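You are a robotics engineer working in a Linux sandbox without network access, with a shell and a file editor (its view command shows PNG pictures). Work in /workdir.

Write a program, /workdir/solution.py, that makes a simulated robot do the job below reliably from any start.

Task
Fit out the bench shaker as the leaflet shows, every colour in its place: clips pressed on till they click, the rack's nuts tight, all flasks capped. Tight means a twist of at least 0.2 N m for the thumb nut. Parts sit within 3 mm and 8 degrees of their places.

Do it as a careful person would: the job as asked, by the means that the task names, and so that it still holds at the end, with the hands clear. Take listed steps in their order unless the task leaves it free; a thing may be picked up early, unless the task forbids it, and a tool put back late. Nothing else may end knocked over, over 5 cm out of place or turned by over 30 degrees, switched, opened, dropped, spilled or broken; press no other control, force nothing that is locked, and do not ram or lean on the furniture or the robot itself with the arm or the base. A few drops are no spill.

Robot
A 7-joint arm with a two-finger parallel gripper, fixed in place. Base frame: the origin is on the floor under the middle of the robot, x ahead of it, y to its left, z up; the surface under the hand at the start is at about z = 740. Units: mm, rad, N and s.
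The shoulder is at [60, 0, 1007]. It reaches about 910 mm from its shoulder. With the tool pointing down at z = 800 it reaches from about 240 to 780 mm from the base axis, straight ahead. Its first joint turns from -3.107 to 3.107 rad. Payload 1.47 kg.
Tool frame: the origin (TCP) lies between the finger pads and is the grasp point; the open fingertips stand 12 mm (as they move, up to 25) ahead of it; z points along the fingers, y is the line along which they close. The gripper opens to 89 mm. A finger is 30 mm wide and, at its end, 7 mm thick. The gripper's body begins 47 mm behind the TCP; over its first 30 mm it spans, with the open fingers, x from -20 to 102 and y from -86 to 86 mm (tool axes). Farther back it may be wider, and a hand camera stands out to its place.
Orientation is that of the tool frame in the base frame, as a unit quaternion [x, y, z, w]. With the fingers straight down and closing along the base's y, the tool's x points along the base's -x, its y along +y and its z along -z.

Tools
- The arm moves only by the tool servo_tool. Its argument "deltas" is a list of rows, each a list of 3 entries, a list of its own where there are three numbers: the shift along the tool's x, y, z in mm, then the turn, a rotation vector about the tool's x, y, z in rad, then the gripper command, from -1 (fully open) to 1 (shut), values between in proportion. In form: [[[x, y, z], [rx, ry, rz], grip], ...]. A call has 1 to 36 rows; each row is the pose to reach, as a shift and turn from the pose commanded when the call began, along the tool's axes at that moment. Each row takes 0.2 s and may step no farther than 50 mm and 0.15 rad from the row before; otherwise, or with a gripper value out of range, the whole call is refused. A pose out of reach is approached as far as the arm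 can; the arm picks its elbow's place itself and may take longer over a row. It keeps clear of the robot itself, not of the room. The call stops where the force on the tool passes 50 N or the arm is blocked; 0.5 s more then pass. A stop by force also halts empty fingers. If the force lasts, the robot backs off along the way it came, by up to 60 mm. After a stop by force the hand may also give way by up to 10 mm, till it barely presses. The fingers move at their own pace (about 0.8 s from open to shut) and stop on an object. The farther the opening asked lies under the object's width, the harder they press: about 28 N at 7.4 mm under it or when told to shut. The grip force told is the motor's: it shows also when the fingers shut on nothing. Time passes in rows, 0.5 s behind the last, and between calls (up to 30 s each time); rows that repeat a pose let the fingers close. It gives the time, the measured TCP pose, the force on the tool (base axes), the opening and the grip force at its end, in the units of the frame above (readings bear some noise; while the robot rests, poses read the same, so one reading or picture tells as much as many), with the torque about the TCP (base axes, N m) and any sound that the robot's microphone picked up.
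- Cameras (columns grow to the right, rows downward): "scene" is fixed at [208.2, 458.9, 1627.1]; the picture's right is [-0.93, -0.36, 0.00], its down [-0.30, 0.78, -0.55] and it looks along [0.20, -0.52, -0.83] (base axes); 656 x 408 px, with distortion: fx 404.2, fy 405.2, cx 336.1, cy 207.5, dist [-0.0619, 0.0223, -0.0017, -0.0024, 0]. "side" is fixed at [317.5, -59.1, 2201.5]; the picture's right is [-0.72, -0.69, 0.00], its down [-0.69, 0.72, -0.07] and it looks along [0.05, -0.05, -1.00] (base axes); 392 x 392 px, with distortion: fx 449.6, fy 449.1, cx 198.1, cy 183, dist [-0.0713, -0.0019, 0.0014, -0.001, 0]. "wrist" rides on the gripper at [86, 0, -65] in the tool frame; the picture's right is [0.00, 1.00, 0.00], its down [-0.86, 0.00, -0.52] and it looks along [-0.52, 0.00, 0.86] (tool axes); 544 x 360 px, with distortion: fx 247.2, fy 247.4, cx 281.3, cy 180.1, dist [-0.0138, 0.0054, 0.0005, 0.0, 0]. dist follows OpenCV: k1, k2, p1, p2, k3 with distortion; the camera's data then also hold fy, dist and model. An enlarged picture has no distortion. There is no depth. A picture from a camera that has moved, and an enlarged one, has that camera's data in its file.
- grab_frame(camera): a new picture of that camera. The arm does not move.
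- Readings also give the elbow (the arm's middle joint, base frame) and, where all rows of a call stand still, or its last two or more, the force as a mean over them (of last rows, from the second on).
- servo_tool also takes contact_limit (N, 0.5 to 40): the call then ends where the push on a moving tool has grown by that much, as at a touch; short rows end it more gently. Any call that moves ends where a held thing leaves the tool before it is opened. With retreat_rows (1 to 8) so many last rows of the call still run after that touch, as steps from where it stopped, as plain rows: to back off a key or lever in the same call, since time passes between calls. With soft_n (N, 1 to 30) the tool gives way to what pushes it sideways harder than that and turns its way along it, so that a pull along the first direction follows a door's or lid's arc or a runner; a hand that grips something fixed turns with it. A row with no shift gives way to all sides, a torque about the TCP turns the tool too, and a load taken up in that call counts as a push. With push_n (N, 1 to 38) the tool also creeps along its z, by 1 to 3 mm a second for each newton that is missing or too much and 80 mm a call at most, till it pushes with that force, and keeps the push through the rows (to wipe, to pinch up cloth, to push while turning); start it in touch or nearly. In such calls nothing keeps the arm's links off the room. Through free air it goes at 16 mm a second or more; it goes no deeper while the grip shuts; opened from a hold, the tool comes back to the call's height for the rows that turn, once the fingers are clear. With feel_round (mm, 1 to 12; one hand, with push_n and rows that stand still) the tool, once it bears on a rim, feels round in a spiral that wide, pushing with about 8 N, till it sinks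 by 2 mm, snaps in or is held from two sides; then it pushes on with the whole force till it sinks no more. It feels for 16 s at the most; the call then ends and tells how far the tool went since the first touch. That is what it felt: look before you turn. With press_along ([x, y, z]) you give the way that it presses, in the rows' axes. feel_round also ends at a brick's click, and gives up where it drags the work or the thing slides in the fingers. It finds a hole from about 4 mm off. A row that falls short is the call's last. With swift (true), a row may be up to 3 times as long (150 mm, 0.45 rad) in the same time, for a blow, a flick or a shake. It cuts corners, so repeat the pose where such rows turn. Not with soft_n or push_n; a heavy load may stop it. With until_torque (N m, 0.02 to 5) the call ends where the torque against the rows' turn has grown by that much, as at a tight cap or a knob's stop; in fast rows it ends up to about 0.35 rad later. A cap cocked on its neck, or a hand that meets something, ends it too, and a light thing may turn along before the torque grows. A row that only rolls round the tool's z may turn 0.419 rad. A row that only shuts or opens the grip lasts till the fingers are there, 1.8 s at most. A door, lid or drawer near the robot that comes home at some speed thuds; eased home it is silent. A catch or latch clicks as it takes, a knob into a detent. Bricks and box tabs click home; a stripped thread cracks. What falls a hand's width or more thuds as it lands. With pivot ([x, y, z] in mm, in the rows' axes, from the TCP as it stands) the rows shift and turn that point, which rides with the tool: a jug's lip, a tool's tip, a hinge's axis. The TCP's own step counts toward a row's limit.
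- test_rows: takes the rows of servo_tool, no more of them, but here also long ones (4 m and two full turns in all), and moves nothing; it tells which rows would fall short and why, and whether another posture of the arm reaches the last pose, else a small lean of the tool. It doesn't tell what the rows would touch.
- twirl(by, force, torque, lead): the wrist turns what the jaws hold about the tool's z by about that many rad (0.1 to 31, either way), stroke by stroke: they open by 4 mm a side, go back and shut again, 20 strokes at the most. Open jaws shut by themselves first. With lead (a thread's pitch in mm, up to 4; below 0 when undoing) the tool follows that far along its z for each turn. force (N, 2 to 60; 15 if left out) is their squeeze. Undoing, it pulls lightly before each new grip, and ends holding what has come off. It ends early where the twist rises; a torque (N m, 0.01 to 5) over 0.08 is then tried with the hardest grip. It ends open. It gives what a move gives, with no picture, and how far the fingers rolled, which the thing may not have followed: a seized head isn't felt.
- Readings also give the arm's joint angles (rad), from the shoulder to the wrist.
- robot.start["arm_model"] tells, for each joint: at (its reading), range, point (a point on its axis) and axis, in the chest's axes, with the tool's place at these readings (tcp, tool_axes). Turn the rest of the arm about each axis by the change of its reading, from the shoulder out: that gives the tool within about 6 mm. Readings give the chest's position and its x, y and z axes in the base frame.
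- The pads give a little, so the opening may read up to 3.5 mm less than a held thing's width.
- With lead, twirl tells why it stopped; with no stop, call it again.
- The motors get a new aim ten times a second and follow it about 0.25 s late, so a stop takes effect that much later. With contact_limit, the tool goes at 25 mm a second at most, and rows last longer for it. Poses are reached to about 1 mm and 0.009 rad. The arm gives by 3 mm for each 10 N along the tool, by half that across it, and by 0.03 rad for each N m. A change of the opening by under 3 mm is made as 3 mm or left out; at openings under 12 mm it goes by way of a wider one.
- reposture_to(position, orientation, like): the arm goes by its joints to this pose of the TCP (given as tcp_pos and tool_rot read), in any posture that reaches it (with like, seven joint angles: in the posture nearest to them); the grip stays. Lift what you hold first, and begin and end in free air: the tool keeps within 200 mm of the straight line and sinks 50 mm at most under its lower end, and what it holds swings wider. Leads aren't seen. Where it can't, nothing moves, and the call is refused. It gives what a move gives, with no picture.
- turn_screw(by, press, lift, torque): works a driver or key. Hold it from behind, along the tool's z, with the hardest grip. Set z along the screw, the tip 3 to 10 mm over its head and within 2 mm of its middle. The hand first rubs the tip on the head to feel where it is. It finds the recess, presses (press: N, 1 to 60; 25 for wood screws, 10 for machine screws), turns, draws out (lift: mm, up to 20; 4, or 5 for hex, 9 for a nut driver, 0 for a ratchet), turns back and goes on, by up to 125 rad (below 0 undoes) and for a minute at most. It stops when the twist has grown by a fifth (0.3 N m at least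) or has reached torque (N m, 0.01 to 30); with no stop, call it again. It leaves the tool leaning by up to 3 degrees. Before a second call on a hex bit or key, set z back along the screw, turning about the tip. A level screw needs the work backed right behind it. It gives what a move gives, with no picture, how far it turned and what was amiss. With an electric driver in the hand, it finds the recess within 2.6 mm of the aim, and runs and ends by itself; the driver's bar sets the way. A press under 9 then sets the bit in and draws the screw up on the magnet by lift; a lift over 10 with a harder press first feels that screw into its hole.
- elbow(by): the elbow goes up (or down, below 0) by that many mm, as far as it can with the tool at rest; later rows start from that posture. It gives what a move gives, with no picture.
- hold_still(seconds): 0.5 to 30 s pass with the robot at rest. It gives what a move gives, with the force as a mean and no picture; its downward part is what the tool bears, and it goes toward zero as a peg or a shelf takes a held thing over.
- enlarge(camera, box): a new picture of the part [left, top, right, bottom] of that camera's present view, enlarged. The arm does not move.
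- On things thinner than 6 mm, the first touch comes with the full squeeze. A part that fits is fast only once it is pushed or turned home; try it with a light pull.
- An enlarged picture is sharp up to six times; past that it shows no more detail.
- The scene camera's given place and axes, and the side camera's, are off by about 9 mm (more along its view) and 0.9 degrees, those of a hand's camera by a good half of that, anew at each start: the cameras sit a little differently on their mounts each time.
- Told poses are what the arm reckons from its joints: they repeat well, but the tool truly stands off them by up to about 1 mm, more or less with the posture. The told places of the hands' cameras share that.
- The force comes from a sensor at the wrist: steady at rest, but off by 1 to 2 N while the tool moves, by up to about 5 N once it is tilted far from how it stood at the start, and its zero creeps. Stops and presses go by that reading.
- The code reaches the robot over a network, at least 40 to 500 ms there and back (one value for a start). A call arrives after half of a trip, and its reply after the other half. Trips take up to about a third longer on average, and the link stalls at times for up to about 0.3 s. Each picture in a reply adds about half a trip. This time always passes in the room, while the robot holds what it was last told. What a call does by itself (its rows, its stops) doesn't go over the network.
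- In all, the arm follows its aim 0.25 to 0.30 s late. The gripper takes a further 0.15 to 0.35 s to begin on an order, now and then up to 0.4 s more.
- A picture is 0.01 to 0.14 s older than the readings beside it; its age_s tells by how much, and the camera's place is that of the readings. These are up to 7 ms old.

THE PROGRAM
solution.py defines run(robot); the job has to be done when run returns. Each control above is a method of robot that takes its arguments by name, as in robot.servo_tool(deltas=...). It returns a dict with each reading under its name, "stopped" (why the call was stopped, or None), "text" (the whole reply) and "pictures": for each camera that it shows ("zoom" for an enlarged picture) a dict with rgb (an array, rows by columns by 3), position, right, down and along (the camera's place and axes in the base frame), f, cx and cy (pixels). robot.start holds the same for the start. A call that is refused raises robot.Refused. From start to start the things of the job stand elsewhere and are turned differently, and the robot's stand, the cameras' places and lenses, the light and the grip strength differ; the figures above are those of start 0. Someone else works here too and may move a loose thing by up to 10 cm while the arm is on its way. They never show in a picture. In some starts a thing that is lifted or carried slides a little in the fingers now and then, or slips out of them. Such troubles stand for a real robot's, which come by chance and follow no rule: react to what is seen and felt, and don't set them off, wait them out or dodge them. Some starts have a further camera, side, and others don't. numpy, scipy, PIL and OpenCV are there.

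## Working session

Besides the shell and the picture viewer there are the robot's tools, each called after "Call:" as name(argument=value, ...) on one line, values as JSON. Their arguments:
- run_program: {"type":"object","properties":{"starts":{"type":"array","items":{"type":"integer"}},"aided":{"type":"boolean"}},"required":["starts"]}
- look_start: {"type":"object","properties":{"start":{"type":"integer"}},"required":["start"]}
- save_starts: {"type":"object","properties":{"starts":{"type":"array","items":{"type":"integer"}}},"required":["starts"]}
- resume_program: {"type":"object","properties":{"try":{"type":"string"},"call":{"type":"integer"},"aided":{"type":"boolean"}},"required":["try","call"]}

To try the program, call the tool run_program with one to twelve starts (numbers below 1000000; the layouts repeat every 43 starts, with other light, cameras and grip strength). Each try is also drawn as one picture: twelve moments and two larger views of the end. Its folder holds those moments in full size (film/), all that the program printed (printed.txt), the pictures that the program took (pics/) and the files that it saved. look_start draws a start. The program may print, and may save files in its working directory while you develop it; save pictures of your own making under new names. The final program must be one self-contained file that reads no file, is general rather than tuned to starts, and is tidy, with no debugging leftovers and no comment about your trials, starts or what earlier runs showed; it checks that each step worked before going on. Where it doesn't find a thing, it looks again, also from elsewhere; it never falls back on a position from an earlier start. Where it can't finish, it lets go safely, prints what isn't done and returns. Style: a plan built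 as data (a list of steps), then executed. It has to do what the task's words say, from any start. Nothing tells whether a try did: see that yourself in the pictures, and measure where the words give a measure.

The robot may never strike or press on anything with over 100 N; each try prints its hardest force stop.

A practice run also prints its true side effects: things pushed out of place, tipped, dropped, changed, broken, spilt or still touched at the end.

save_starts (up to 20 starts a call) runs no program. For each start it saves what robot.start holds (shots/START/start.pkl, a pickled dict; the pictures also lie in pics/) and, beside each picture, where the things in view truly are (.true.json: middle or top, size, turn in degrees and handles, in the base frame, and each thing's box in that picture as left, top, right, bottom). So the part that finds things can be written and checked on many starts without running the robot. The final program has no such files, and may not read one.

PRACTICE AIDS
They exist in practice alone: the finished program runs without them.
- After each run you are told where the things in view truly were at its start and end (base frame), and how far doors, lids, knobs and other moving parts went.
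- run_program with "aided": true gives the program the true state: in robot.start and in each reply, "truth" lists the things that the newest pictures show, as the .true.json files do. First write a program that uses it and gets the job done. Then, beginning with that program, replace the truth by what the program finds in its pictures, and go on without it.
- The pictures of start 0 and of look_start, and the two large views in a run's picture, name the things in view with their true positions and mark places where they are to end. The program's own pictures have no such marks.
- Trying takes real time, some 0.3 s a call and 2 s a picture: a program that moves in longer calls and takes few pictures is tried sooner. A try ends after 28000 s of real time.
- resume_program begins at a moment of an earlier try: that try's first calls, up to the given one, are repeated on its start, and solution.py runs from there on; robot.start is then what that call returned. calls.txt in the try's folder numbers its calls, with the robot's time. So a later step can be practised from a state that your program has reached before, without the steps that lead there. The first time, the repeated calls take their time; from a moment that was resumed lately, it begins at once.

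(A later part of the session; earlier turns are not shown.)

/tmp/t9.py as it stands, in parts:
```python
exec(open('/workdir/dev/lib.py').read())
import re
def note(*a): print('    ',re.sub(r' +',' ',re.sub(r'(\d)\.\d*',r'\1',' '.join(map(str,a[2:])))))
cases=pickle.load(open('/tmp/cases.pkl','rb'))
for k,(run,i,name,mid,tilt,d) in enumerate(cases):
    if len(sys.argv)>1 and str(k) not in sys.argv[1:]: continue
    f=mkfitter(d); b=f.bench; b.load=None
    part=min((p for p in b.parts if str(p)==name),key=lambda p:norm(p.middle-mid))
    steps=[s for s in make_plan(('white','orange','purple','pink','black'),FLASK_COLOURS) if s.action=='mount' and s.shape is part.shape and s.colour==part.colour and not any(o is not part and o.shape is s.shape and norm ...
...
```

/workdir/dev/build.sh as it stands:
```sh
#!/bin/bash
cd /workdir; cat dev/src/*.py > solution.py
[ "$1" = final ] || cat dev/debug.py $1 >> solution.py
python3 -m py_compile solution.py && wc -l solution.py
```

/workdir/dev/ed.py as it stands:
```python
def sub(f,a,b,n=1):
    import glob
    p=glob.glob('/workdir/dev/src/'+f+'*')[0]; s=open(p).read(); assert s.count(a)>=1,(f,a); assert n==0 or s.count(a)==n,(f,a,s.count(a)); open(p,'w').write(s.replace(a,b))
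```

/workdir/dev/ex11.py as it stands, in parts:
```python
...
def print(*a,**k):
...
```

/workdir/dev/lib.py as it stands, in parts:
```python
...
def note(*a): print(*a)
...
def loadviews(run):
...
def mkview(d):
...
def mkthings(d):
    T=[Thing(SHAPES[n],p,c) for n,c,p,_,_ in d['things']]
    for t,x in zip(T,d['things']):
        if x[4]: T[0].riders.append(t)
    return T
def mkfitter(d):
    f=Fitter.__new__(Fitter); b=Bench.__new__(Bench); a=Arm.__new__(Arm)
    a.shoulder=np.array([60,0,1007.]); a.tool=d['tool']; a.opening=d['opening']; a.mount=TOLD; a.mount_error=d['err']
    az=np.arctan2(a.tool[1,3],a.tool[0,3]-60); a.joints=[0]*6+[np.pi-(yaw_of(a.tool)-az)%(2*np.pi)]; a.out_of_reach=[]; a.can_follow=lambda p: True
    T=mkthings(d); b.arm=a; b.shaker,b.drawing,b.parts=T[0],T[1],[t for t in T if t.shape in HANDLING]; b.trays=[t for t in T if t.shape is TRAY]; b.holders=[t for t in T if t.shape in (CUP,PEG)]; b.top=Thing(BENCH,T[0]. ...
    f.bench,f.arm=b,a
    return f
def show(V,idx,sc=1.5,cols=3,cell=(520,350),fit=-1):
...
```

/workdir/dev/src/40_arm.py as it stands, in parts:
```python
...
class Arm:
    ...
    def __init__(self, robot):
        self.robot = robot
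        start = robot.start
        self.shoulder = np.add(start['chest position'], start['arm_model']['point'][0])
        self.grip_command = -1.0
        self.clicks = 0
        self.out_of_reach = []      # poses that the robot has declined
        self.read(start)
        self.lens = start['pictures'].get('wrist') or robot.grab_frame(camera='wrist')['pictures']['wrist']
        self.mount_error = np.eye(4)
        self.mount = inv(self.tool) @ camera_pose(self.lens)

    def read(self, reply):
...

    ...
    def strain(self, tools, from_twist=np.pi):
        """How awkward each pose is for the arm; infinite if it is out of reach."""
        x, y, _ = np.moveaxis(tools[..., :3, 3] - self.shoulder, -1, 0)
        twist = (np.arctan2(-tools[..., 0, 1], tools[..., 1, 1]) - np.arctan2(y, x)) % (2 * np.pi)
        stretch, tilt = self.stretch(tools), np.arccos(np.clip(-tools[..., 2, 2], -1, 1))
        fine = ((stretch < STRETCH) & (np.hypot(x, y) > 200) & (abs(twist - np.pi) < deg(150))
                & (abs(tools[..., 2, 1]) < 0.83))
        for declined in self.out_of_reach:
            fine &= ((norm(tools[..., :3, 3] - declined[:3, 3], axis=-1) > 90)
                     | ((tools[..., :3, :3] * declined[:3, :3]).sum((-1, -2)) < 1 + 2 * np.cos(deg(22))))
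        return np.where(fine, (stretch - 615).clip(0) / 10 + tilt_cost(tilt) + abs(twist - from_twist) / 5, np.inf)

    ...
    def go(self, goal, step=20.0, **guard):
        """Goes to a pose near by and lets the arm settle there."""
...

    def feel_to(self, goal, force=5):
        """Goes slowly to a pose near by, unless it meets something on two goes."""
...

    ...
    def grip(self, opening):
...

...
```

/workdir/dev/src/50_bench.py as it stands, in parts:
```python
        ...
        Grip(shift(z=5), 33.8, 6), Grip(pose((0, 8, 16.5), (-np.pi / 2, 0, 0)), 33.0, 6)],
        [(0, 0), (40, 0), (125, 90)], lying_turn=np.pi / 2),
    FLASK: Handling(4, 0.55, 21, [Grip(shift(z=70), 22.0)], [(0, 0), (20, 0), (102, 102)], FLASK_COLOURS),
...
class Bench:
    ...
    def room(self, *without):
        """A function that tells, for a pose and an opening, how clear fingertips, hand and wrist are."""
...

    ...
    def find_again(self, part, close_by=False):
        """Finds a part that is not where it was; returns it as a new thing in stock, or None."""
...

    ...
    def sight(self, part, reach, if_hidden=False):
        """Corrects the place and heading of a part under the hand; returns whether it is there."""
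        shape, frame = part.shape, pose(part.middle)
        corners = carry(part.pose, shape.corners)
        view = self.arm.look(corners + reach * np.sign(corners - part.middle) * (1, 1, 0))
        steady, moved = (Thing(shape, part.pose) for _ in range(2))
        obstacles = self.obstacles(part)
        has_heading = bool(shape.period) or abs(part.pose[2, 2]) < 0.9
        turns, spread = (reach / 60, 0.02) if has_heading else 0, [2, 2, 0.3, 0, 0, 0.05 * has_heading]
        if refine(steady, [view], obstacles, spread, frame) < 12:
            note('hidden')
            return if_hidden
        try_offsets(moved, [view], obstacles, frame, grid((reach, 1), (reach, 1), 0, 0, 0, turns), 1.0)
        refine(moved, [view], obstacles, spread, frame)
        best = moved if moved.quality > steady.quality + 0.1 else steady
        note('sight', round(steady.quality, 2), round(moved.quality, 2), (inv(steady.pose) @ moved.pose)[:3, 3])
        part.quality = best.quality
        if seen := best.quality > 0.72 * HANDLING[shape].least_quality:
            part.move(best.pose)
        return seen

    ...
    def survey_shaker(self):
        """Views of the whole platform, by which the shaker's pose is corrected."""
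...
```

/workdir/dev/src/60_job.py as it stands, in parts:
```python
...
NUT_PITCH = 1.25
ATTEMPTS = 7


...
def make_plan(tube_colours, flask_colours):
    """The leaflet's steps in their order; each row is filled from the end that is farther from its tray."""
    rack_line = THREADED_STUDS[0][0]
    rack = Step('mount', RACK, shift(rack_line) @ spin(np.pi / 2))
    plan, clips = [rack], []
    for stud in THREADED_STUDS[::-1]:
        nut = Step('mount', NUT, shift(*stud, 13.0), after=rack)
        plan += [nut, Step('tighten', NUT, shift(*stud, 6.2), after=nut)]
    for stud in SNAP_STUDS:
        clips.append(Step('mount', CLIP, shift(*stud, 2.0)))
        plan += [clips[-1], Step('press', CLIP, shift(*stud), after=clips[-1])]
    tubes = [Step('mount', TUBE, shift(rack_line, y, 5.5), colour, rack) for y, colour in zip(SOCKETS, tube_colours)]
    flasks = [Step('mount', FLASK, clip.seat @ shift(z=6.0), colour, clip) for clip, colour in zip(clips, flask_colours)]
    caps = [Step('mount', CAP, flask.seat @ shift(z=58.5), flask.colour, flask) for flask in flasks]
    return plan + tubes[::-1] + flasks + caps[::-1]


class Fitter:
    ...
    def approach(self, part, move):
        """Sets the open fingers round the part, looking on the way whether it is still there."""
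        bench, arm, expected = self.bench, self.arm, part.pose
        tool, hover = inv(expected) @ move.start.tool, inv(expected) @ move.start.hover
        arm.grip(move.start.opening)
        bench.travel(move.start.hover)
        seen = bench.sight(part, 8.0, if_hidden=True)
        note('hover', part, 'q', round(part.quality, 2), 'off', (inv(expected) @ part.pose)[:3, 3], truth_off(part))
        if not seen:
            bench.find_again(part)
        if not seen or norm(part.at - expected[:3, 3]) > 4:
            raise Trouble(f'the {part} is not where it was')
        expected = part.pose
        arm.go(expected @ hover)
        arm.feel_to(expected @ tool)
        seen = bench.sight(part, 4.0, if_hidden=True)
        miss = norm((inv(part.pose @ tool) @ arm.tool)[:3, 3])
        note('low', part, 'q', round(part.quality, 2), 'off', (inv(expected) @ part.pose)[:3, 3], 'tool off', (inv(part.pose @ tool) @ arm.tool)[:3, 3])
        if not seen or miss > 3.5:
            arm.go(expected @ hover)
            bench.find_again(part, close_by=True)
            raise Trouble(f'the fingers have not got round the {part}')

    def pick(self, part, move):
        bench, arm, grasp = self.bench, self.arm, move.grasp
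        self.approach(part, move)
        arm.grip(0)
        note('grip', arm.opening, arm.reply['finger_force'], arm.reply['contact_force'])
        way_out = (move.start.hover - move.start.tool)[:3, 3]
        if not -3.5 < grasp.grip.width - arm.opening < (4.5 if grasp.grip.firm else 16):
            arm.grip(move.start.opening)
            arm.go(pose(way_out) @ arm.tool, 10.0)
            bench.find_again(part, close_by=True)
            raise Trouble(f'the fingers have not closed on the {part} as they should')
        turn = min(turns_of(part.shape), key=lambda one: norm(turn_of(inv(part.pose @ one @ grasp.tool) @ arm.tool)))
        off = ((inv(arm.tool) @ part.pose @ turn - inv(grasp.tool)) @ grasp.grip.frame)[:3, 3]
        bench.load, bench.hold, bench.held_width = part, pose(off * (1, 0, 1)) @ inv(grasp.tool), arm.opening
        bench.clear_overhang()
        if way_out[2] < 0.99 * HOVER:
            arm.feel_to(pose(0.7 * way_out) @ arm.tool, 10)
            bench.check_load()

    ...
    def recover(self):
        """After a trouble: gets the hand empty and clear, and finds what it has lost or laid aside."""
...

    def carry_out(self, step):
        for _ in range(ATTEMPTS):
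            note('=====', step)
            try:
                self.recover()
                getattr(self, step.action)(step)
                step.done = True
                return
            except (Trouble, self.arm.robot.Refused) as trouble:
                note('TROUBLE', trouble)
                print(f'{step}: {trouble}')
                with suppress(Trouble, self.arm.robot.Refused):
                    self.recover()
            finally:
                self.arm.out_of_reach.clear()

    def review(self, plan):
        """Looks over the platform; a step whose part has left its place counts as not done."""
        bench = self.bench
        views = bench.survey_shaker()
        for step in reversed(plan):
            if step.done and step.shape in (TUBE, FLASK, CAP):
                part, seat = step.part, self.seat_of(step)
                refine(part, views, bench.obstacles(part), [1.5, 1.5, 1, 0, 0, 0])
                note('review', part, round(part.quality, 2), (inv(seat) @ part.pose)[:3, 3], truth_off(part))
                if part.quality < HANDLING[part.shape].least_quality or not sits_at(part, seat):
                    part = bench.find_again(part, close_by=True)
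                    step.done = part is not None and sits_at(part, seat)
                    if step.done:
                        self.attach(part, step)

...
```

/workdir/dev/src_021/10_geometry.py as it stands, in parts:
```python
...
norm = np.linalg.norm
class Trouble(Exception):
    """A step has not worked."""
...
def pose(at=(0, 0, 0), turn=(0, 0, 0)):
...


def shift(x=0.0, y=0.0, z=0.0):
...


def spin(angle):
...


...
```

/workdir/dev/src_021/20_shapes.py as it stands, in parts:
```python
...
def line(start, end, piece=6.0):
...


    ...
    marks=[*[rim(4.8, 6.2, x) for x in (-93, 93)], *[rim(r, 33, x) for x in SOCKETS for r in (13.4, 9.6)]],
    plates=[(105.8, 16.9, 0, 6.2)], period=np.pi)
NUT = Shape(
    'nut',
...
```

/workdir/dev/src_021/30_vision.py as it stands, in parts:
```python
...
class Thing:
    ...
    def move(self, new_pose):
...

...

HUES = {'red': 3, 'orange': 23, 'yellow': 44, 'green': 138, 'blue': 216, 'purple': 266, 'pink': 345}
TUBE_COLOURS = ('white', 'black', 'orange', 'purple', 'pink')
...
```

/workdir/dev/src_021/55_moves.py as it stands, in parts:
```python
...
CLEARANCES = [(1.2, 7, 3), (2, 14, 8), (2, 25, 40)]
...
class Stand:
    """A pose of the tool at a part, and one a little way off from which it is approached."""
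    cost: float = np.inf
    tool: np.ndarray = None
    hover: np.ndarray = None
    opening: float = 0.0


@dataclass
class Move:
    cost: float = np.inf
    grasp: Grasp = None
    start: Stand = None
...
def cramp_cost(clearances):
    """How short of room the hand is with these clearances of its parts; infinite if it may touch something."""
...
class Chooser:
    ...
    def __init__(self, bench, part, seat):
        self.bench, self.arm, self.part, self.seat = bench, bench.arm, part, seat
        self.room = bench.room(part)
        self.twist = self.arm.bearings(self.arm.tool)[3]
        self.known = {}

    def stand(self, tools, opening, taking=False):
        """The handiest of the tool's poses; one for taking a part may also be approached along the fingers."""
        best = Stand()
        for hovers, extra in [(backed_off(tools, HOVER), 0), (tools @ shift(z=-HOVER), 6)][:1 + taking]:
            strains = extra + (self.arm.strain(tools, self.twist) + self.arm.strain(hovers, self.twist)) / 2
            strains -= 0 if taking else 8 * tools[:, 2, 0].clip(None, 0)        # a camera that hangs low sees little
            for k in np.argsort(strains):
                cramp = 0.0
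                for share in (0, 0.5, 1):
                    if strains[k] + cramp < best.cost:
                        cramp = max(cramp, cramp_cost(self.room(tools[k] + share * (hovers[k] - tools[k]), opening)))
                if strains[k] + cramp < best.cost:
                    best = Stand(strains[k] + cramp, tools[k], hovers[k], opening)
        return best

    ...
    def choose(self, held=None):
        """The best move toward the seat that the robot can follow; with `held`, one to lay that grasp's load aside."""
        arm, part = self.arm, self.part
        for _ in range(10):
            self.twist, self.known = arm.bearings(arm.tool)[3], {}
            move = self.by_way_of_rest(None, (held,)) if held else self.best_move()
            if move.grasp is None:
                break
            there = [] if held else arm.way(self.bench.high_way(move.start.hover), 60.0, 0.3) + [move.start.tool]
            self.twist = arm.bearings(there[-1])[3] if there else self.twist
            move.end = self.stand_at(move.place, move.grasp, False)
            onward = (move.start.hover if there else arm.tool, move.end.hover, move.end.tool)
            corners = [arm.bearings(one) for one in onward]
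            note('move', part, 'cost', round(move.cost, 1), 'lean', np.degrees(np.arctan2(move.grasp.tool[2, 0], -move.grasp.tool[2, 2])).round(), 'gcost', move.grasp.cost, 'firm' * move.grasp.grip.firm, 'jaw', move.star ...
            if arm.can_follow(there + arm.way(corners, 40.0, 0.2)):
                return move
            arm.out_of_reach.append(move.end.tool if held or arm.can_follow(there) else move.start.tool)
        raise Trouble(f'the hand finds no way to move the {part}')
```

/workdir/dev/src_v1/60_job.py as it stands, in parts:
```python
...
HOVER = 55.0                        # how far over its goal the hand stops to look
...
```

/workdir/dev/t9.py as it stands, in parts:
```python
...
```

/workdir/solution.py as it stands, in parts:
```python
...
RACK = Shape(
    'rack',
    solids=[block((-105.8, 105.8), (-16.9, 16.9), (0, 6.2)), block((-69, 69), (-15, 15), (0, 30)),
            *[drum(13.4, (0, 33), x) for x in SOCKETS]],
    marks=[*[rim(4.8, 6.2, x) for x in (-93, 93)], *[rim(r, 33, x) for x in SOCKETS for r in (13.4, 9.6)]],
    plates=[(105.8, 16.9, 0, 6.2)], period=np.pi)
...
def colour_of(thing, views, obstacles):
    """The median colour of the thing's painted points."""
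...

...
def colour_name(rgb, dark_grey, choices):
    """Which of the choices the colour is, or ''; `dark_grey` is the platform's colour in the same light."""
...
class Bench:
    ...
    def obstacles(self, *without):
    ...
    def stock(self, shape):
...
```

```bash
cd /workdir && python3 - <<'E'
exec(open('/workdir/dev/ed.py').read())
sub('50',"""        has_heading = bool(shape.period) or abs(part.pose[2, 2]) < 0.9
        turns, spread""","""        lies = abs(part.pose[2, 2]) < 0.9
        has_heading = bool(shape.period) or lies
        turns, spread""")
sub('50',"best = moved if moved.quality > steady.quality + 0.1 else steady\n        note('sight'","best = steady if lies and steady.quality > moved.quality - 0.1 else moved\n        note('sight'")
E
grep -n " v4[0-9]\]" runs/020_start60/log.txt | cut -c1-260; cat > /tmp/v1.py <<'E'
exec(open('/workdir/dev/lib.py').read())
V=loadviews('020_start60')
show(V,list(range(43,49)),sc=1,cols=3,cell=(480,320))
E
python3 /tmp/v1.py
```

```text
61:[392 #155 v43] fallen [('rack', 0.71, [595.0, 455.0, 831.0], 90), ('rack', 0.58, [599.0, 445.0, 831.0], 91), ('rack', 0.52, [599.0, 441.0, 846.0], 92), ('rack', 0.5, [580.0, 455.0, 844.0], 94)]
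62:[392 #155 v43] found rack 0.71 [595.28 454.99 830.5 ] tilt 90 true-est [66.7, 46.0, -74.5] tilt 95
63:[392 #155 v43] ===== mount the rack
64:[392 #155 v43] move rack cost 70.7 lean 25.0 gcost 13 from [94.  0. 24.  0.] to [49. 49. 23. 11.] place [12.44  7.44 10.86] tilt 40.0
65:[430 #160 v44] hover rack q 0.54 off [-8.9   0.24 -2.8 ] true-est [62.5, 54.3, -74.5] tilt 95
66:[430 #160 v44] TROUBLE the rack is not where it was
67:[430 #160 v44] ===== mount the rack
68:[430 #160 v44] move rack cost 62.2 lean 10.0 gcost 13 from [96.  0.  9.  0.] to [88. 50.  9.  4.] place [-10.27 -77.34  10.86] tilt 40.0
69:[447 #165 v45] hover rack q 0.76 off [  0.2    0.17 -11.54] true-est [70.8, 62.3, -74.6] tilt 95
70:[447 #165 v45] TROUBLE the rack is not where it was
71:[447 #165 v45] ===== mount the rack
72:[447 #165 v45] move rack cost 57.0 lean -0.0 gcost 13 from [94.  0. -1. -0.] to [87. 50.  0.  0.] place [-10.27 -77.34  10.86] tilt 40.0
73:[462 #170 v46] hover rack q 0.61 off [-15.54   0.3   -2.37] true-est [61.6, 75.0, -74.5] tilt 95
74:[462 #170 v46] TROUBLE the rack is not where it was
75:[462 #170 v46] ===== mount the rack
76:[462 #170 v46] move rack cost 56.9 lean -0.0 gcost 13 from [96.  0. -1. -0.] to [106.  50.  -0.  -0.] place [-0.22 47.17 10.86] tilt 40.0
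77:[478 #175 v47] hover rack q 0.54 off [ 1.13 -0.1  -0.32] true-est [62.6, 74.4, -74.4] tilt 95
78:[484 #178 v48] low rack q 0.49 off [-2.88 -0.14  5.23] tool off [-3.   4.5 -0.3]
```

View /tmp/a.png

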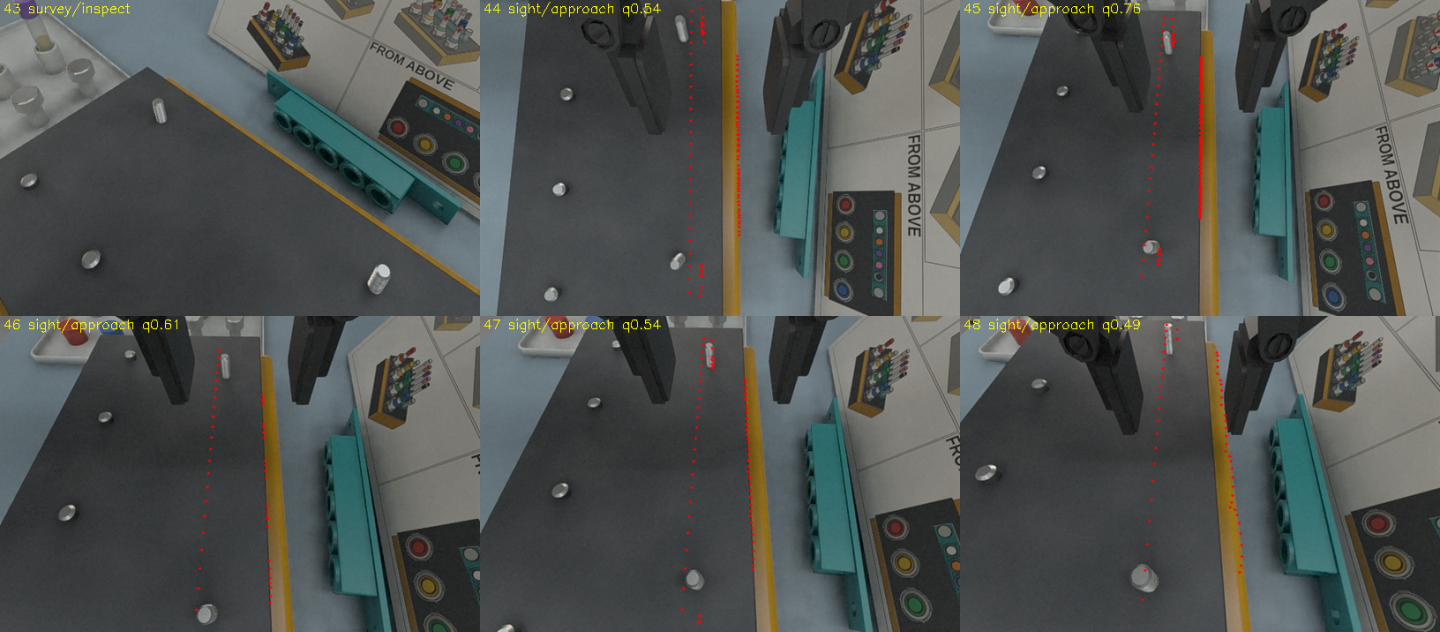

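```bash
cd /workdir && ls shots | tr '\n' ' '; ls shots/1 shots/1/pics; python3 - <<'E'
import json,glob,cv2,numpy as np,os
out=[]
for s in sorted(os.listdir('shots'),key=int):
    f=glob.glob(f'shots/{s}/pics/*scene.true.json')
    if not f: continue
    T=json.load(open(f[0])); T=T if isinstance(T,list) else T.get('things',T)
    r=[t for t in T if 'rack' in t['name']]
    if not r: out.append((s,None)); continue
    l,t,rr,b=map(int,r[0]['box']); im=cv2.imread(f[0].replace('.true.json','.png'))[max(t,0):b,max(l,0):rr]
    h=cv2.cvtColor(im.astype(np.float32)/255,cv2.COLOR_BGR2HSV).reshape(-1,3); k=h[:,1]>np.percentile(h[:,1],85)
    out.append((s,int(np.median(h[k,0])),round(float(np.median(h[k,1])),2)))
print(out)
E
```

```text
0 1 10 11 12 13 14 15 16 17 18 19 2 20 21 22 23 24 25 26 27 28 29 3 30 31 32 33 34 35 36 37 38 39 4 40 41 42 43 44 45 46 47 48 49 5 50 51 52 53 54 55 56 57 58 59 6 7 8 9 shots/1:
pics
start.pkl

shots/1/pics:
000_scene.json
000_scene.png
000_scene.true.json
000_side.json
000_side.png
000_side.true.json
000_wrist.json
000_wrist.png
000_wrist.true.json
[('0', 184, 0.56), ('1', 179, 0.73), ('2', 179, 0.77), ('3', 176, 0.8), ('4', 179, 0.72), ('5', 174, 0.63), ('6', 176, 0.67), ('7', 172, 0.65), ('8', 183, 0.78), ('9', 171, 0.59), ('10', 163, 0.46), ('11', 181, 0.71), ('12', 178, 0.67), ('13', 177, 0.67), ('14', 172, 0.67), ('15', 171, 0.69), ('16', 182, 0.68), ('17', 182, 0.68), ('18', 179, 0.66), ('19', 181, 0.61), ('20', 176, 0.67), ('21', 173, 0.66), ('22', 176, 0.66), ('23', 179, 0.78), ('24', 179, 1.0), ('25', 181, 0.55), ('26', 176, 0.72), ('27', 173, 0.65), ('28', 179, 0.49), ('29', 182, 0.92), ('30', 174, 0.6), ('31', 174, 0.73), ('32', 174, 0.71), ('33', 169, 0.65), ('34', 173, 0.66), ('35', 177, 0.7), ('36', 178, 0.68), ('37', 184, 0.72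), ('38', 179, 0.67), ('39', 183, 0.69), ('40', 185, 0.69), ('41', 177, 0.62), ('42', 179, 0.71), ('43', 181, 0.62), ('44', 179, 0.91), ('45', 177, 0.76), ('46', 181, 0.7), ('47', 173, 0.67), ('48', 179, 0.67), ('49', 175, 0.64), ('50', 172, 0.64), ('51', 172, 0.64), ('52', 184, 0.73), ('53', 172, 0.62), ('54', 169, 0.95), ('55', 178, 0.72), ('56', 182, 0.7), ('57', 176, 0.68), ('58', 179, 0.65), ('59', 171, 0.71)]
```

```bash
cd /workdir && cat > /tmp/e2.py <<'E'
exec(open('/workdir/dev/ed.py').read())
sub('20',"plates=[(105.8, 16.9, 0, 6.2)], period=np.pi)","plates=[(105.8, 16.9, 0, 6.2)],\n    paint=line((-60, 0, 16), (60, 0, 16))[:, 0], period=np.pi)")
sub('30',"'green': 138, 'blue'","'green': 138, 'teal': 177, 'blue'")
sub('50',"[(0, 0), (40, 0), (125, 90)], lying_turn","[(0, 0), (40, 0), (125, 90)], ('teal',), lying_turn")
sub('60',"shift(rack_line) @ spin(np.pi / 2))","shift(rack_line) @ spin(np.pi / 2), 'teal')")
# last-resort slack
sub('55',"""        self.room = bench.room(part)
        self.twist""","""        self.clearances = bench.room(part)
        self.daring = 0.0           # by how much the least room is cut when there is no other way
        self.twist""")
sub('55',"""    def stand(self, tools""","""    def cramp(self, tool, opening):
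        return cramp_cost(clear + self.daring for clear in self.clearances(tool, opening))

    def stand(self, tools""")
sub('55',"cramp = max(cramp, cramp_cost(self.room(tools[k] + share * (hovers[k] - tools[k]), opening)))","cramp = max(cramp, self.cramp(tools[k] + share * (hovers[k] - tools[k]), opening))")
sub('55',"""            if move.grasp is None:
                break
""","""            if move.grasp is None:
                if self.daring:
                    break
                self.daring = CLEARANCES[0][0]
                continue
""")
sub('55',"""        raise Trouble(f'the hand finds no way""","""        arm.shunned.clear()
        raise Trouble(f'the hand finds no way""")
sub('55',"arm.out_of_reach","arm.shunned")
sub('40',"self.out_of_reach = []      # poses that the robot has declined","self.shunned = []           # poses that the robot has declined, or from which a grip has failed")
sub('40',"""        for declined in self.out_of_reach:
            fine &= ((norm(tools[..., :3, 3] - declined[:3, 3], axis=-1) > 90)
                     | ((tools[..., :3, :3] * declined[:3, :3])""","""        for shunned in self.shunned:
            fine &= ((norm(tools[..., :3, 3] - shunned[:3, 3], axis=-1) > 90)
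                     | ((tools[..., :3, :3] * shunned[:3, :3])""")
sub('60',"""            arm.go(expected @ hover)
            bench.find_again(part, close_by=True)
            raise Trouble(f'the fingers have not got round the {part}')
""","""            self.give_up_grip(part, move, f'the fingers have not got round the {part}')

    def give_up_grip(self, part, move, why):
        \"\"\"Draws back and looks at the part afresh, so that another grip is tried next.\"\"\"
        arm = self.arm
        arm.grip(move.start.opening)
        arm.go(pose((move.start.hover - move.start.tool)[:3, 3]) @ arm.tool, 10.0)
        arm.shunned.append(move.start.tool)
        self.bench.find_again(part, close_by=True)
        raise Trouble(why)
""")
sub('60',"""        way_out = (move.start.hover - move.start.tool)[:3, 3]
        if not -3.5""","""        if not -3.5""")
sub('60',"""            arm.grip(move.start.opening)
            arm.go(pose(way_out) @ arm.tool, 10.0)
            bench.find_again(part, close_by=True)
            raise Trouble(f'the fingers have not closed on the {part} as they should')
""","""            self.give_up_grip(part, move, f'the fingers have not closed on the {part} as they should')
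""")
sub('60',"""        if way_out[2] < 0.99 * HOVER:
            arm.feel_to(pose(0.7 * way_out) @ arm.tool, 10)""","""        if move.start.way_out[2] < 0.99 * HOVER:
            arm.feel_to(pose(0.7 * move.start.way_out) @ arm.tool, 10)""")
sub('60',"pose((move.start.hover - move.start.tool)[:3, 3])","pose(move.start.way_out)")
sub('55',"""    opening: float = 0.0

""","""    opening: float = 0.0

    @property
    def way_out(self):
        return (self.hover - self.tool)[:3, 3]

""")
s=open('/workdir/dev/src/60_job.py').read()
a=s.index("    def carry_out(self, step):"); b=s.index("    def review(self, plan):")
s=s[:a]+'''    def carry_out(self, step):
        """Tries a step till it has worked, or the same trouble keeps coming back."""
        troubles, failures = [], (Trouble, self.arm.robot.Refused)
        while not step.done and len(troubles) < ATTEMPTS and max(map(troubles.count, troubles), default=0) < REPEATS:
            note('=====', step)
            try:
                self.recover()
                getattr(self, step.action)(step)
                step.done = True
            except failures as trouble:
                note('TROUBLE', trouble)
                print(f'{step}: {trouble}')
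                troubles.append(str(trouble))
                with suppress(*failures):
                    self.recover()
                    self.bench.survey_shaker()
        self.arm.shunned.clear()

'''+s[b:]
s=s.replace("ATTEMPTS = 7\n","ATTEMPTS = 8                        # at a step before the next one is taken\nREPEATS = 4                         # of one and the same trouble among them\n")
open('/workdir/dev/src/60_job.py','w').write(s)
E
python3 /tmp/e2.py; sed -i 's/a.out_of_reach=/a.shunned=/' dev/lib.py; timeout 570 python3 dev/t9.py 21 34 39 62
```

```text
21 020_start59 134 pink tube tilt 89 [-70. 292. -61.]   the hand finds no way to move the pink tube
34 021_start63 235 green cap tilt 90 [-12. -82.  16.]   the hand finds no way to move the green cap
     t 14
39 021_start64 142 white tube tilt 88 [-42. 258. -61.]   the hand finds no way to move the white tube
62 021_start67 128 pink tube tilt 89 [10. 37. 10.]     cost 71 lean -90 gcost 7 firm jaw 13 from [85 -0 -1 0] to [125 -0 -1 -0] place [ -0 373 -61] tilt 89
     t 8
```

```bash
cd /workdir && dev/build.sh && python3 -m pyflakes solution.py 2>/dev/null | head; timeout 400 python3 dev/t7.py 016_start10 | tail -8 | cut -c1-200; cat > /tmp/v3.py <<'E'
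exec(open('/workdir/dev/lib.py').read())
import os
for run in sorted(os.listdir('runs')):
    if run<'020': continue
    try: V=pickle.load(open(f'runs/{run}/views00.pkl','rb'))
    except Exception: continue
    idx=[i for i,d in enumerate(V) if d['by']=='survey/take_stock' or d['by'].startswith('survey/<list')]
    d=V[idx[-1]+1]; b=mkfitter(d).bench; r=b.stock(RACK)[0]
    c=colour_of(r,[mkview(V[i]) for i in idx],b.obstacles(r)); print(run,cv2.cvtColor(np.float32([[c/b.dark_grey]]),cv2.COLOR_RGB2HSV)[0,0],colour_name(c,b.dark_grey,('teal',)))
E
python3 /tmp/v3.py
```

```text
2046 solution.py
tray 0.87 [ -59.128 -315.343  -69.5  ]
tray 0.77 [-67.097 306.032 -69.5  ]
020_start45 [178.146   0.672   0.897] teal
020_start47 [177.621   0.779   0.807] teal
020_start51 [176.135   0.766   0.738] teal
020_start55 [176.408   0.692   0.818] teal
020_start57 [178.419   0.724   0.604] teal
020_start59 [176.314   0.699   0.769] teal
020_start60 [177.017   0.686   0.818] teal
021_start62 [175.713   0.689   0.696] teal
021_start63 [176.364   0.75    0.784] teal
021_start64 [177.66    0.702   1.081] teal
021_start65 [177.863   0.596   0.689] teal
021_start66 [178.276   0.683   1.1  ] teal
021_start67 [176.35    0.688   0.614] tealTraceback (most recent call last):
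  File "/workdir/dev/t7.py", line 12, in <module>
    t0=time.time(); part=f.loose_part(step); seat=f.seat_of(step); m=Chooser(b,part,seat).choose(); t1=time.time()
                         ~~~~~~~~~~~~^^^^^^
  File "<string>", line 1723, in loose_part
  File "<string>", line 1337, in hunt
  File "<string>", line 1224, in survey
  File "<string>", line 1171, in visit
  File "<string>", line 1078, in travel
  File "<string>", line 877, in follow
AttributeError: 'Arm' object has no attribute 'robot'
```

```bash
cd /workdir && sed -i "s/T=\[Thing(SHAPES\[n\],p,c) for n,c,p,_,_ in d\['things'\]\]/T=[Thing(SHAPES[n],p,'teal' if n=='rack' else c) for n,c,p,_,_ in d['things']]/" dev/lib.py && sed -i "s/if str(p)==name)/if str(p).endswith(name))/" dev/t9.py && timeout 400 python3 dev/t7.py 016_start10 | tail -4 | cut -c1-200
```

```text
move yellow cap cost 1.3 lean -0.0 gcost 0.0 firm jaw 13 from [220.   0.   0.  -0.] to [216.   0.  -0.  -0.] place [-42.   39.   66.5] tilt 0.0
    t 0.1 0.2 rows 63 len 326 maxstep 7.2 minclear 7.1 zmax 101.0
move red cap cost 1.2 lean -0.0 gcost 0.0 firm jaw 13 from [204.  -0.  -0.   0.] to [206.   0.  -0.   0.] place [-42.  117.   66.5] tilt 0.0
    t 0.1 0.2 rows 77 len 421 maxstep 7.7 minclear 7.0 zmax 101.0
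```

Call:
run_program(starts=[111,113,114,115,117,118,119,121])

```text
start 111: the program ran to its end; ended at 1597 s after 579 calls; force stops 0; side effects: none; picture: runs/022_start111/film.png
truly, at the start (base frame, mm): shaker tube rack middle [500.0, 387.0, 760.0], turned 0.0 degrees; white culture tube middle [556.0, 315.0, 794.0], turned -90.0 degrees; orange culture tube middle [388.0, 315.0, 794.0], turned -90.0 degrees; purple culture tube middle [612.0, 315.0, 794.0], turned -90.0 degrees; pink culture tube middle [500.0, 315.0, 794.0], turned -90.0 degrees; black culture tube middle [444.0, 315.0, 794.0], turned -90.0 degrees; red taped flask middle [588.0, -391.0, 784.0], turned -88.0 degrees; red slip cap middle [384.0, 243.0, 756.0], turned -90.0 degrees; yellow taped flask middle [373.0, -243.0, 784.0], turned -88.0 degrees; yellow slip cap middle [498.0, 243.0, 756.0], turned -90.0 degrees; green taped flask middle [582.0, -236.0, 784.0], turned -88.0 degrees; green slip cap middle [480.0, -317.0, 756.0], turned -88.0 degrees; blue taped flask middle [378.0, -399.0, 784.0], turned -88.0 degrees; blue slip cap middle [441.0, 243.0, 756.0], turned -90.0 degrees; thumb nut middle [562.0, 243.0, 765.0], turned -90.0 degrees; thumb nut middle [618.0, 243.0, 765.0], turned -90.0 degrees
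truly, at the end (base frame, mm): shaker tube rack middle [612.0, -1.0, 830.0], turned -90.0 degrees; white culture tube middle [613.0, 56.0, 869.0], turned -121.0 degrees; orange culture tube middle [612.0, 27.0, 869.0], turned -135.0 degrees; purple culture tube middle [612.0, -1.0, 869.0], turned -135.0 degrees; pink culture tube middle [612.0, -29.0, 869.0], turned -150.0 degrees; black culture tube middle [613.0, -57.0, 869.0], turned -135.0 degrees; red taped flask middle [519.0, 118.0, 862.0], turned -43.0 degrees; red slip cap middle [519.0, 117.0, 893.0], turned -106.0 degrees; yellow taped flask middle [519.0, 40.0, 862.0], turned -44.0 degrees; yellow slip cap middle [518.0, 39.0, 893.0], turned 164.0 degrees; green taped flask middle [519.0, -38.0, 862.0], turned -73.0 degrees; green slip cap middle [519.0, -39.0, 893.0], turned -74.0 degrees; blue taped flask middle [519.0, -117.0, 862.0], turned -58.0 degrees; blue slip cap middle [519.0, -116.0, 893.0], turned -166.0 degrees; thumb nut middle [612.0, 93.0, 840.0], turned -114.0 degrees; thumb nut middle [612.0, -93.0, 840.0], turned -127.0 degrees
mount the blue flask: the blue flask is not where it was
the shaker is fitted out

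start 113: the program ran to its end; ended at 1460 s after 543 calls; force stops 0; side effects: none; picture: runs/022_start113/film.png
truly, at the start (base frame, mm): shaker tube rack middle [500.0, 337.0, 760.0], turned 0.0 degrees; white culture tube middle [556.0, 265.0, 794.0], turned -90.0 degrees; orange culture tube middle [388.0, 265.0, 794.0], turned -90.0 degrees; purple culture tube middle [612.0, 265.0, 794.0], turned -90.0 degrees; pink culture tube middle [500.0, 265.0, 794.0], turned -90.0 degrees; black culture tube middle [444.0, 265.0, 794.0], turned -90.0 degrees; red taped flask middle [605.0, -443.0, 784.0], turned -90.0 degrees; red slip cap middle [384.0, 193.0, 756.0], turned -90.0 degrees; yellow taped flask middle [395.0, -287.0, 784.0], turned -90.0 degrees; yellow slip cap middle [498.0, 193.0, 756.0], turned -90.0 degrees; green taped flask middle [605.0, -287.0, 784.0], turned -90.0 degrees; green slip cap middle [500.0, -365.0, 756.0], turned -90.0 degrees; blue taped flask middle [395.0, -443.0, 784.0], turned -90.0 degrees; blue slip cap middle [441.0, 193.0, 756.0], turned -90.0 degrees; thumb nut middle [562.0, 193.0, 765.0], turned -90.0 degrees; thumb nut middle [618.0, 193.0, 765.0], turned -90.0 degrees
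truly, at the end (base frame, mm): shaker tube rack middle [612.0, -50.0, 830.0], turned -90.0 degrees; white culture tube middle [612.0, 6.0, 869.0], turned -120.0 degrees; orange culture tube middle [612.0, -23.0, 869.0], turned -135.0 degrees; purple culture tube middle [613.0, -50.0, 869.0], turned -135.0 degrees; pink culture tube middle [612.0, -78.0, 869.0], turned -150.0 degrees; black culture tube middle [613.0, -106.0, 869.0], turned -136.0 degrees; red taped flask middle [518.0, 67.0, 862.0], turned -45.0 degrees; red slip cap middle [518.0, 66.0, 893.0], turned -165.0 degrees; yellow taped flask middle [518.0, -11.0, 862.0], turned -45.0 degrees; yellow slip cap middle [518.0, -11.0, 893.0], turned -105.0 degrees; green taped flask middle [518.0, -89.0, 862.0], turned -75.0 degrees; green slip cap middle [517.0, -89.0, 893.0], turned -150.0 degrees; blue taped flask middle [517.0, -166.0, 862.0], turned -61.0 degrees; blue slip cap middle [517.0, -166.0, 893.0], turned -120.0 degrees; thumb nut middle [612.0, 43.0, 840.0], turned -115.0 degrees; thumb nut middle [612.0, -143.0, 840.0], turned -142.0 degrees
the shaker is fitted out

start 114: the program ran to its end; ended at 1518 s after 541 calls; force stops 0; side effects: none; picture: runs/022_start114/film.png
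truly, at the start (base frame, mm): shaker tube rack middle [500.0, 387.0, 760.0], turned 0.0 degrees; white culture tube middle [556.0, 315.0, 794.0], turned -90.0 degrees; orange culture tube middle [388.0, 315.0, 794.0], turned -90.0 degrees; purple culture tube middle [612.0, 315.0, 794.0], turned -90.0 degrees; pink culture tube middle [500.0, 315.0, 794.0], turned -90.0 degrees; black culture tube middle [444.0, 315.0, 794.0], turned -90.0 degrees; red taped flask middle [605.0, -393.0, 784.0], turned -90.0 degrees; red slip cap middle [384.0, 243.0, 756.0], turned -90.0 degrees; yellow taped flask middle [395.0, -237.0, 784.0], turned -90.0 degrees; yellow slip cap middle [498.0, 243.0, 756.0], turned -90.0 degrees; green taped flask middle [605.0, -237.0, 784.0], turned -90.0 degrees; green slip cap middle [500.0, -315.0, 756.0], turned -90.0 degrees; blue taped flask middle [395.0, -393.0, 784.0], turned -90.0 degrees; blue slip cap middle [441.0, 243.0, 756.0], turned -90.0 degrees; thumb nut middle [562.0, 243.0, 765.0], turned -90.0 degrees; thumb nut middle [618.0, 243.0, 765.0], turned -90.0 degrees
truly, at the end (base frame, mm): shaker tube rack middle [611.0, 0.0, 830.0], turned -90.0 degrees; white culture tube middle [612.0, 56.0, 869.0], turned -120.0 degrees; orange culture tube middle [612.0, 28.0, 869.0], turned -136.0 degrees; purple culture tube middle [612.0, 0.0, 869.0], turned -135.0 degrees; pink culture tube middle [612.0, -28.0, 869.0], turned -150.0 degrees; black culture tube middle [612.0, -57.0, 869.0], turned -147.0 degrees; red taped flask middle [519.0, 118.0, 862.0], turned -45.0 degrees; red slip cap middle [519.0, 118.0, 893.0], turned -30.0 degrees; yellow taped flask middle [519.0, 39.0, 862.0], turned -45.0 degrees; yellow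 slip cap middle [519.0, 39.0, 893.0], turned -180.0 degrees; green taped flask middle [518.0, -38.0, 862.0], turned -74.0 degrees; green slip cap middle [518.0, -38.0, 893.0], turned -135.0 degrees; blue taped flask middle [518.0, -117.0, 862.0], turned -60.0 degrees; blue slip cap middle [518.0, -117.0, 893.0], turned -75.0 degrees; thumb nut middle [612.0, 93.0, 840.0], turned -102.0 degrees; thumb nut middle [612.0, -93.0, 840.0], turned -142.0 degrees
the shaker is fitted out

start 115: the program ran to its end; ended at 1805 s after 596 calls; force stops 0; side effects: none; picture: runs/022_start115/film.png
truly, at the start (base frame, mm): shaker tube rack middle [182.0, 662.0, 760.0], turned 47.0 degrees; white culture tube middle [273.0, 654.0, 794.0], turned -43.0 degrees; orange culture tube middle [159.0, 530.0, 794.0], turned -43.0 degrees; purple culture tube middle [311.0, 695.0, 794.0], turned -43.0 degrees; pink culture tube middle [235.0, 613.0, 794.0], turned -43.0 degrees; black culture tube middle [197.0, 572.0, 794.0], turned -43.0 degrees; red taped flask middle [815.0, 179.0, 784.0], turned -45.0 degrees; red slip cap middle [209.0, 479.0, 756.0], turned -43.0 degrees; yellow taped flask middle [556.0, 141.0, 784.0], turned -45.0 degrees; yellow slip cap middle [287.0, 563.0, 756.0], turned -43.0 degrees; green taped flask middle [705.0, 290.0, 784.0], turned -45.0 degrees; green slip cap middle [686.0, 160.0, 756.0], turned -45.0 degrees; blue taped flask middle [667.0, 31.0, 784.0], turned -45.0 degrees; blue slip cap middle [248.0, 521.0, 756.0], turned -43.0 degrees; thumb nut middle [330.0, 610.0, 765.0], turned -43.0 degrees; thumb nut middle [368.0, 651.0, 765.0], turned -43.0 degrees
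truly, at the end (base frame, mm): shaker tube rack middle [539.0, 468.0, 830.0], turned -45.0 degrees; white culture tube middle [500.0, 507.0, 869.0], turned -73.0 degrees; orange culture tube middle [519.0, 487.0, 869.0], turned -73.0 degrees; purple culture tube middle [539.0, 467.0, 869.0], turned -163.0 degrees; pink culture tube middle [559.0, 448.0, 869.0], turned -88.0 degrees; black culture tube middle [579.0, 428.0, 869.0], turned -73.0 degrees; red taped flask middle [390.0, 484.0, 862.0], turned -1.0 degrees; red slip cap middle [390.0, 484.0, 893.0], turned -43.0 degrees; yellow taped flask middle [446.0, 429.0, 862.0], turned 2.0 degrees; yellow slip cap middle [446.0, 430.0, 893.0], turned -74.0 degrees; green taped flask middle [500.0, 373.0, 862.0], turned -31.0 degrees; green slip cap middle [501.0, 374.0, 893.0], turned -31.0 degrees; blue taped flask middle [555.0, 318.0, 862.0], turned -15.0 degrees; blue slip cap middle [555.0, 318.0, 893.0], turned -120.0 degrees; thumb nut middle [473.0, 534.0, 840.0], turned -67.0 degrees; thumb nut middle [605.0, 402.0, 840.0], turned -38.0 degrees
mount the yellow flask: the yellow flask is not where it was
the shaker is fitted out

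start 117: the program ran to its end; ended at 1772 s after 537 calls; force stops 0; side effects: none; picture: runs/022_start117/film.png
truly, at the start (base frame, mm): shaker tube rack middle [151.0, 627.0, 760.0], turned 45.0 degrees; white culture tube middle [241.0, 616.0, 794.0], turned -45.0 degrees; orange culture tube middle [122.0, 497.0, 794.0], turned -45.0 degrees; purple culture tube middle [281.0, 655.0, 794.0], turned -45.0 degrees; pink culture tube middle [202.0, 576.0, 794.0], turned -45.0 degrees; black culture tube middle [162.0, 537.0, 794.0], turned -45.0 degrees; red taped flask middle [776.0, 150.0, 784.0], turned -45.0 degrees; red slip cap middle [171.0, 443.0, 756.0], turned -45.0 degrees; yellow taped flask middle [518.0, 112.0, 784.0], turned -45.0 degrees; yellow slip cap middle [251.0, 524.0, 756.0], turned -45.0 degrees; green taped flask middle [666.0, 260.0, 784.0], turned -45.0 degrees; green slip cap middle [647.0, 131.0, 756.0], turned -45.0 degrees; blue taped flask middle [628.0, 1.0, 784.0], turned -45.0 degrees; blue slip cap middle [211.0, 484.0, 756.0], turned -45.0 degrees; thumb nut middle [296.0, 569.0, 765.0], turned -45.0 degrees; thumb nut middle [336.0, 609.0, 765.0], turned -45.0 degrees
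truly, at the end (base frame, mm): shaker tube rack middle [504.0, 433.0, 830.0], turned -45.0 degrees; white culture tube middle [465.0, 472.0, 869.0], turned -75.0 degrees; orange culture tube middle [485.0, 453.0, 869.0], turned -90.0 degrees; purple culture tube middle [504.0, 433.0, 869.0], turned -60.0 degrees; pink culture tube middle [524.0, 413.0, 869.0], turned -90.0 degrees; black culture tube middle [543.0, 393.0, 869.0], turned -90.0 degrees; red taped flask middle [354.0, 448.0, 862.0], turned 0.0 degrees; red slip cap middle [354.0, 449.0, 893.0], turned -60.0 degrees; yellow taped flask middle [410.0, 394.0, 862.0], turned -15.0 degrees; yellow slip cap middle [410.0, 394.0, 893.0], turned -30.0 degrees; green taped flask middle [464.0, 339.0, 862.0], turned -30.0 degrees; green slip cap middle [464.0, 338.0, 893.0], turned -75.0 degrees; blue taped flask middle [520.0, 284.0, 862.0], turned -15.0 degrees; blue slip cap middle [520.0, 284.0, 893.0], turned -30.0 degrees; thumb nut middle [438.0, 498.0, 840.0], turned -73.0 degrees; thumb nut middle [569.0, 367.0, 840.0], turned -101.0 degrees
the shaker is fitted out

start 118: the program ran to its end; ended at 1559 s after 552 calls; force stops 0; side effects: none; picture: runs/022_start118/film.png
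truly, at the start (base frame, mm): shaker tube rack middle [186.0, 663.0, 760.0], turned 45.0 degrees; white culture tube middle [276.0, 651.0, 794.0], turned -45.0 degrees; orange culture tube middle [158.0, 532.0, 794.0], turned -45.0 degrees; purple culture tube middle [316.0, 691.0, 794.0], turned -45.0 degrees; pink culture tube middle [237.0, 612.0, 794.0], turned -45.0 degrees; black culture tube middle [197.0, 572.0, 794.0], turned -45.0 degrees; red taped flask middle [812.0, 185.0, 784.0], turned -45.0 degrees; red slip cap middle [206.0, 479.0, 756.0], turned -45.0 degrees; yellow taped flask middle [553.0, 147.0, 784.0], turned -45.0 degrees; yellow slip cap middle [286.0, 559.0, 756.0], turned -45.0 degrees; green taped flask middle [701.0, 296.0, 784.0], turned -45.0 degrees; green slip cap middle [682.0, 166.0, 756.0], turned -45.0 degrees; blue taped flask middle [663.0, 37.0, 784.0], turned -45.0 degrees; blue slip cap middle [246.0, 519.0, 756.0], turned -45.0 degrees; thumb nut middle [332.0, 605.0, 765.0], turned -45.0 degrees; thumb nut middle [371.0, 644.0, 765.0], turned -45.0 degrees
truly, at the end (base frame, mm): shaker tube rack middle [539.0, 467.0, 830.0], turned -45.0 degrees; white culture tube middle [499.0, 507.0, 869.0], turned -76.0 degrees; orange culture tube middle [520.0, 487.0, 869.0], turned -75.0 degrees; purple culture tube middle [539.0, 468.0, 869.0], turned -151.0 degrees; pink culture tube middle [558.0, 448.0, 869.0], turned -90.0 degrees; black culture tube middle [579.0, 428.0, 869.0], turned -76.0 degrees; red taped flask middle [389.0, 484.0, 862.0], turned 0.0 degrees; red slip cap middle [389.0, 483.0, 893.0], turned -90.0 degrees; yellow taped flask middle [444.0, 429.0, 862.0], turned -14.0 degrees; yellow slip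 cap middle [445.0, 429.0, 893.0], turned -60.0 degrees; green taped flask middle [499.0, 374.0, 862.0], turned -30.0 degrees; green slip cap middle [498.0, 373.0, 893.0], turned 46.0 degrees; blue taped flask middle [555.0, 318.0, 862.0], turned -15.0 degrees; blue slip cap middle [555.0, 318.0, 893.0], turned -75.0 degrees; thumb nut middle [473.0, 534.0, 840.0], turned -69.0 degrees; thumb nut middle [604.0, 402.0, 840.0], turned -40.0 degrees
the shaker is fitted out

start 119: the program ran to its end; ended at 1615 s after 611 calls; force stops 0; side effects: none; picture: runs/022_start119/film.png
truly, at the start (base frame, mm): shaker tube rack middle [446.0, 299.0, 760.0], turned 0.0 degrees; white culture tube middle [502.0, 227.0, 794.0], turned -90.0 degrees; orange culture tube middle [334.0, 227.0, 794.0], turned -90.0 degrees; purple culture tube middle [558.0, 227.0, 794.0], turned -90.0 degrees; pink culture tube middle [446.0, 227.0, 794.0], turned -90.0 degrees; black culture tube middle [390.0, 227.0, 794.0], turned -90.0 degrees; red taped flask middle [557.0, -486.0, 784.0], turned -88.0 degrees; red slip cap middle [330.0, 155.0, 756.0], turned -90.0 degrees; yellow taped flask middle [341.0, -339.0, 784.0], turned -88.0 degrees; yellow slip cap middle [444.0, 155.0, 756.0], turned -90.0 degrees; green taped flask middle [551.0, -330.0, 784.0], turned -88.0 degrees; green slip cap middle [449.0, -413.0, 756.0], turned -88.0 degrees; blue taped flask middle [348.0, -495.0, 784.0], turned -88.0 degrees; blue slip cap middle [387.0, 155.0, 756.0], turned -90.0 degrees; thumb nut middle [508.0, 155.0, 765.0], turned -90.0 degrees; thumb nut middle [564.0, 155.0, 765.0], turned -90.0 degrees
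truly, at the end (base frame, mm): shaker tube rack middle [562.0, -99.0, 830.0], turned -90.0 degrees; white culture tube middle [562.0, -44.0, 869.0], turned -120.0 degrees; orange culture tube middle [561.0, -71.0, 869.0], turned -135.0 degrees; purple culture tube middle [562.0, -99.0, 869.0], turned -136.0 degrees; pink culture tube middle [561.0, -127.0, 869.0], turned -150.0 degrees; black culture tube middle [562.0, -155.0, 869.0], turned -136.0 degrees; red taped flask middle [468.0, 16.0, 862.0], turned -43.0 degrees; red slip cap middle [468.0, 16.0, 893.0], turned -135.0 degrees; yellow taped flask middle [467.0, -62.0, 862.0], turned -43.0 degrees; yellow slip cap middle [467.0, -61.0, 893.0], turned -150.0 degrees; green taped flask middle [467.0, -140.0, 862.0], turned -73.0 degrees; green slip cap middle [468.0, -140.0, 893.0], turned -57.0 degrees; blue taped flask middle [468.0, -218.0, 862.0], turned -56.0 degrees; blue slip cap middle [468.0, -217.0, 893.0], turned 135.0 degrees; thumb nut middle [562.0, -7.0, 840.0], turned -114.0 degrees; thumb nut middle [562.0, -193.0, 840.0], turned -146.0 degrees
mount the clip: the fingers have not got round the clip
the shaker is fitted out

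start 121: the program ran to its end; ended at 1758 s after 678 calls; force stops 0; side effects: none; picture: runs/022_start121/film.png
truly, at the start (base frame, mm): shaker tube rack middle [221.0, 556.0, 760.0], turned 45.0 degrees; white culture tube middle [312.0, 545.0, 794.0], turned -45.0 degrees; orange culture tube middle [193.0, 426.0, 794.0], turned -45.0 degrees; purple culture tube middle [351.0, 585.0, 794.0], turned -45.0 degrees; pink culture tube middle [272.0, 506.0, 794.0], turned -45.0 degrees; black culture tube middle [233.0, 466.0, 794.0], turned -45.0 degrees; red taped flask middle [851.0, 73.0, 784.0], turned -46.0 degrees; red slip cap middle [241.0, 373.0, 756.0], turned -45.0 degrees; yellow taped flask middle [591.0, 37.0, 784.0], turned -46.0 degrees; yellow slip cap middle [322.0, 453.0, 756.0], turned -45.0 degrees; green taped flask middle [741.0, 185.0, 784.0], turned -46.0 degrees; green slip cap middle [721.0, 55.0, 756.0], turned -46.0 degrees; blue taped flask middle [701.0, -74.0, 784.0], turned -46.0 degrees; blue slip cap middle [281.0, 413.0, 756.0], turned -45.0 degrees; thumb nut middle [367.0, 499.0, 765.0], turned -45.0 degrees; thumb nut middle [407.0, 538.0, 765.0], turned -45.0 degrees
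truly, at the end (base frame, mm): shaker tube rack middle [574.0, 361.0, 830.0], turned -45.0 degrees; white culture tube middle [535.0, 401.0, 869.0], turned -76.0 degrees; orange culture tube middle [554.0, 382.0, 869.0], turned -75.0 degrees; purple culture tube middle [574.0, 362.0, 869.0], turned -90.0 degrees; pink culture tube middle [594.0, 342.0, 869.0], turned -151.0 degrees; black culture tube middle [613.0, 322.0, 869.0], turned 173.0 degrees; red taped flask middle [425.0, 379.0, 862.0], turned -1.0 degrees; red slip cap middle [426.0, 379.0, 893.0], turned 0.0 degrees; yellow taped flask middle [481.0, 324.0, 862.0], turned -16.0 degrees; yellow slip cap middle [482.0, 324.0, 893.0], turned -90.0 degrees; green taped flask middle [536.0, 269.0, 862.0], turned -27.0 degrees; green slip cap middle [536.0, 269.0, 893.0], turned -61.0 degrees; blue taped flask middle [590.0, 213.0, 862.0], turned -27.0 degrees; blue slip cap middle [591.0, 213.0, 893.0], turned -75.0 degrees; thumb nut middle [509.0, 428.0, 840.0], turned -68.0 degrees; thumb nut middle [640.0, 296.0, 840.0], turned -101.0 degrees
mount the black tube: the black tube does not go down into its place
the shaker is fitted out
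```

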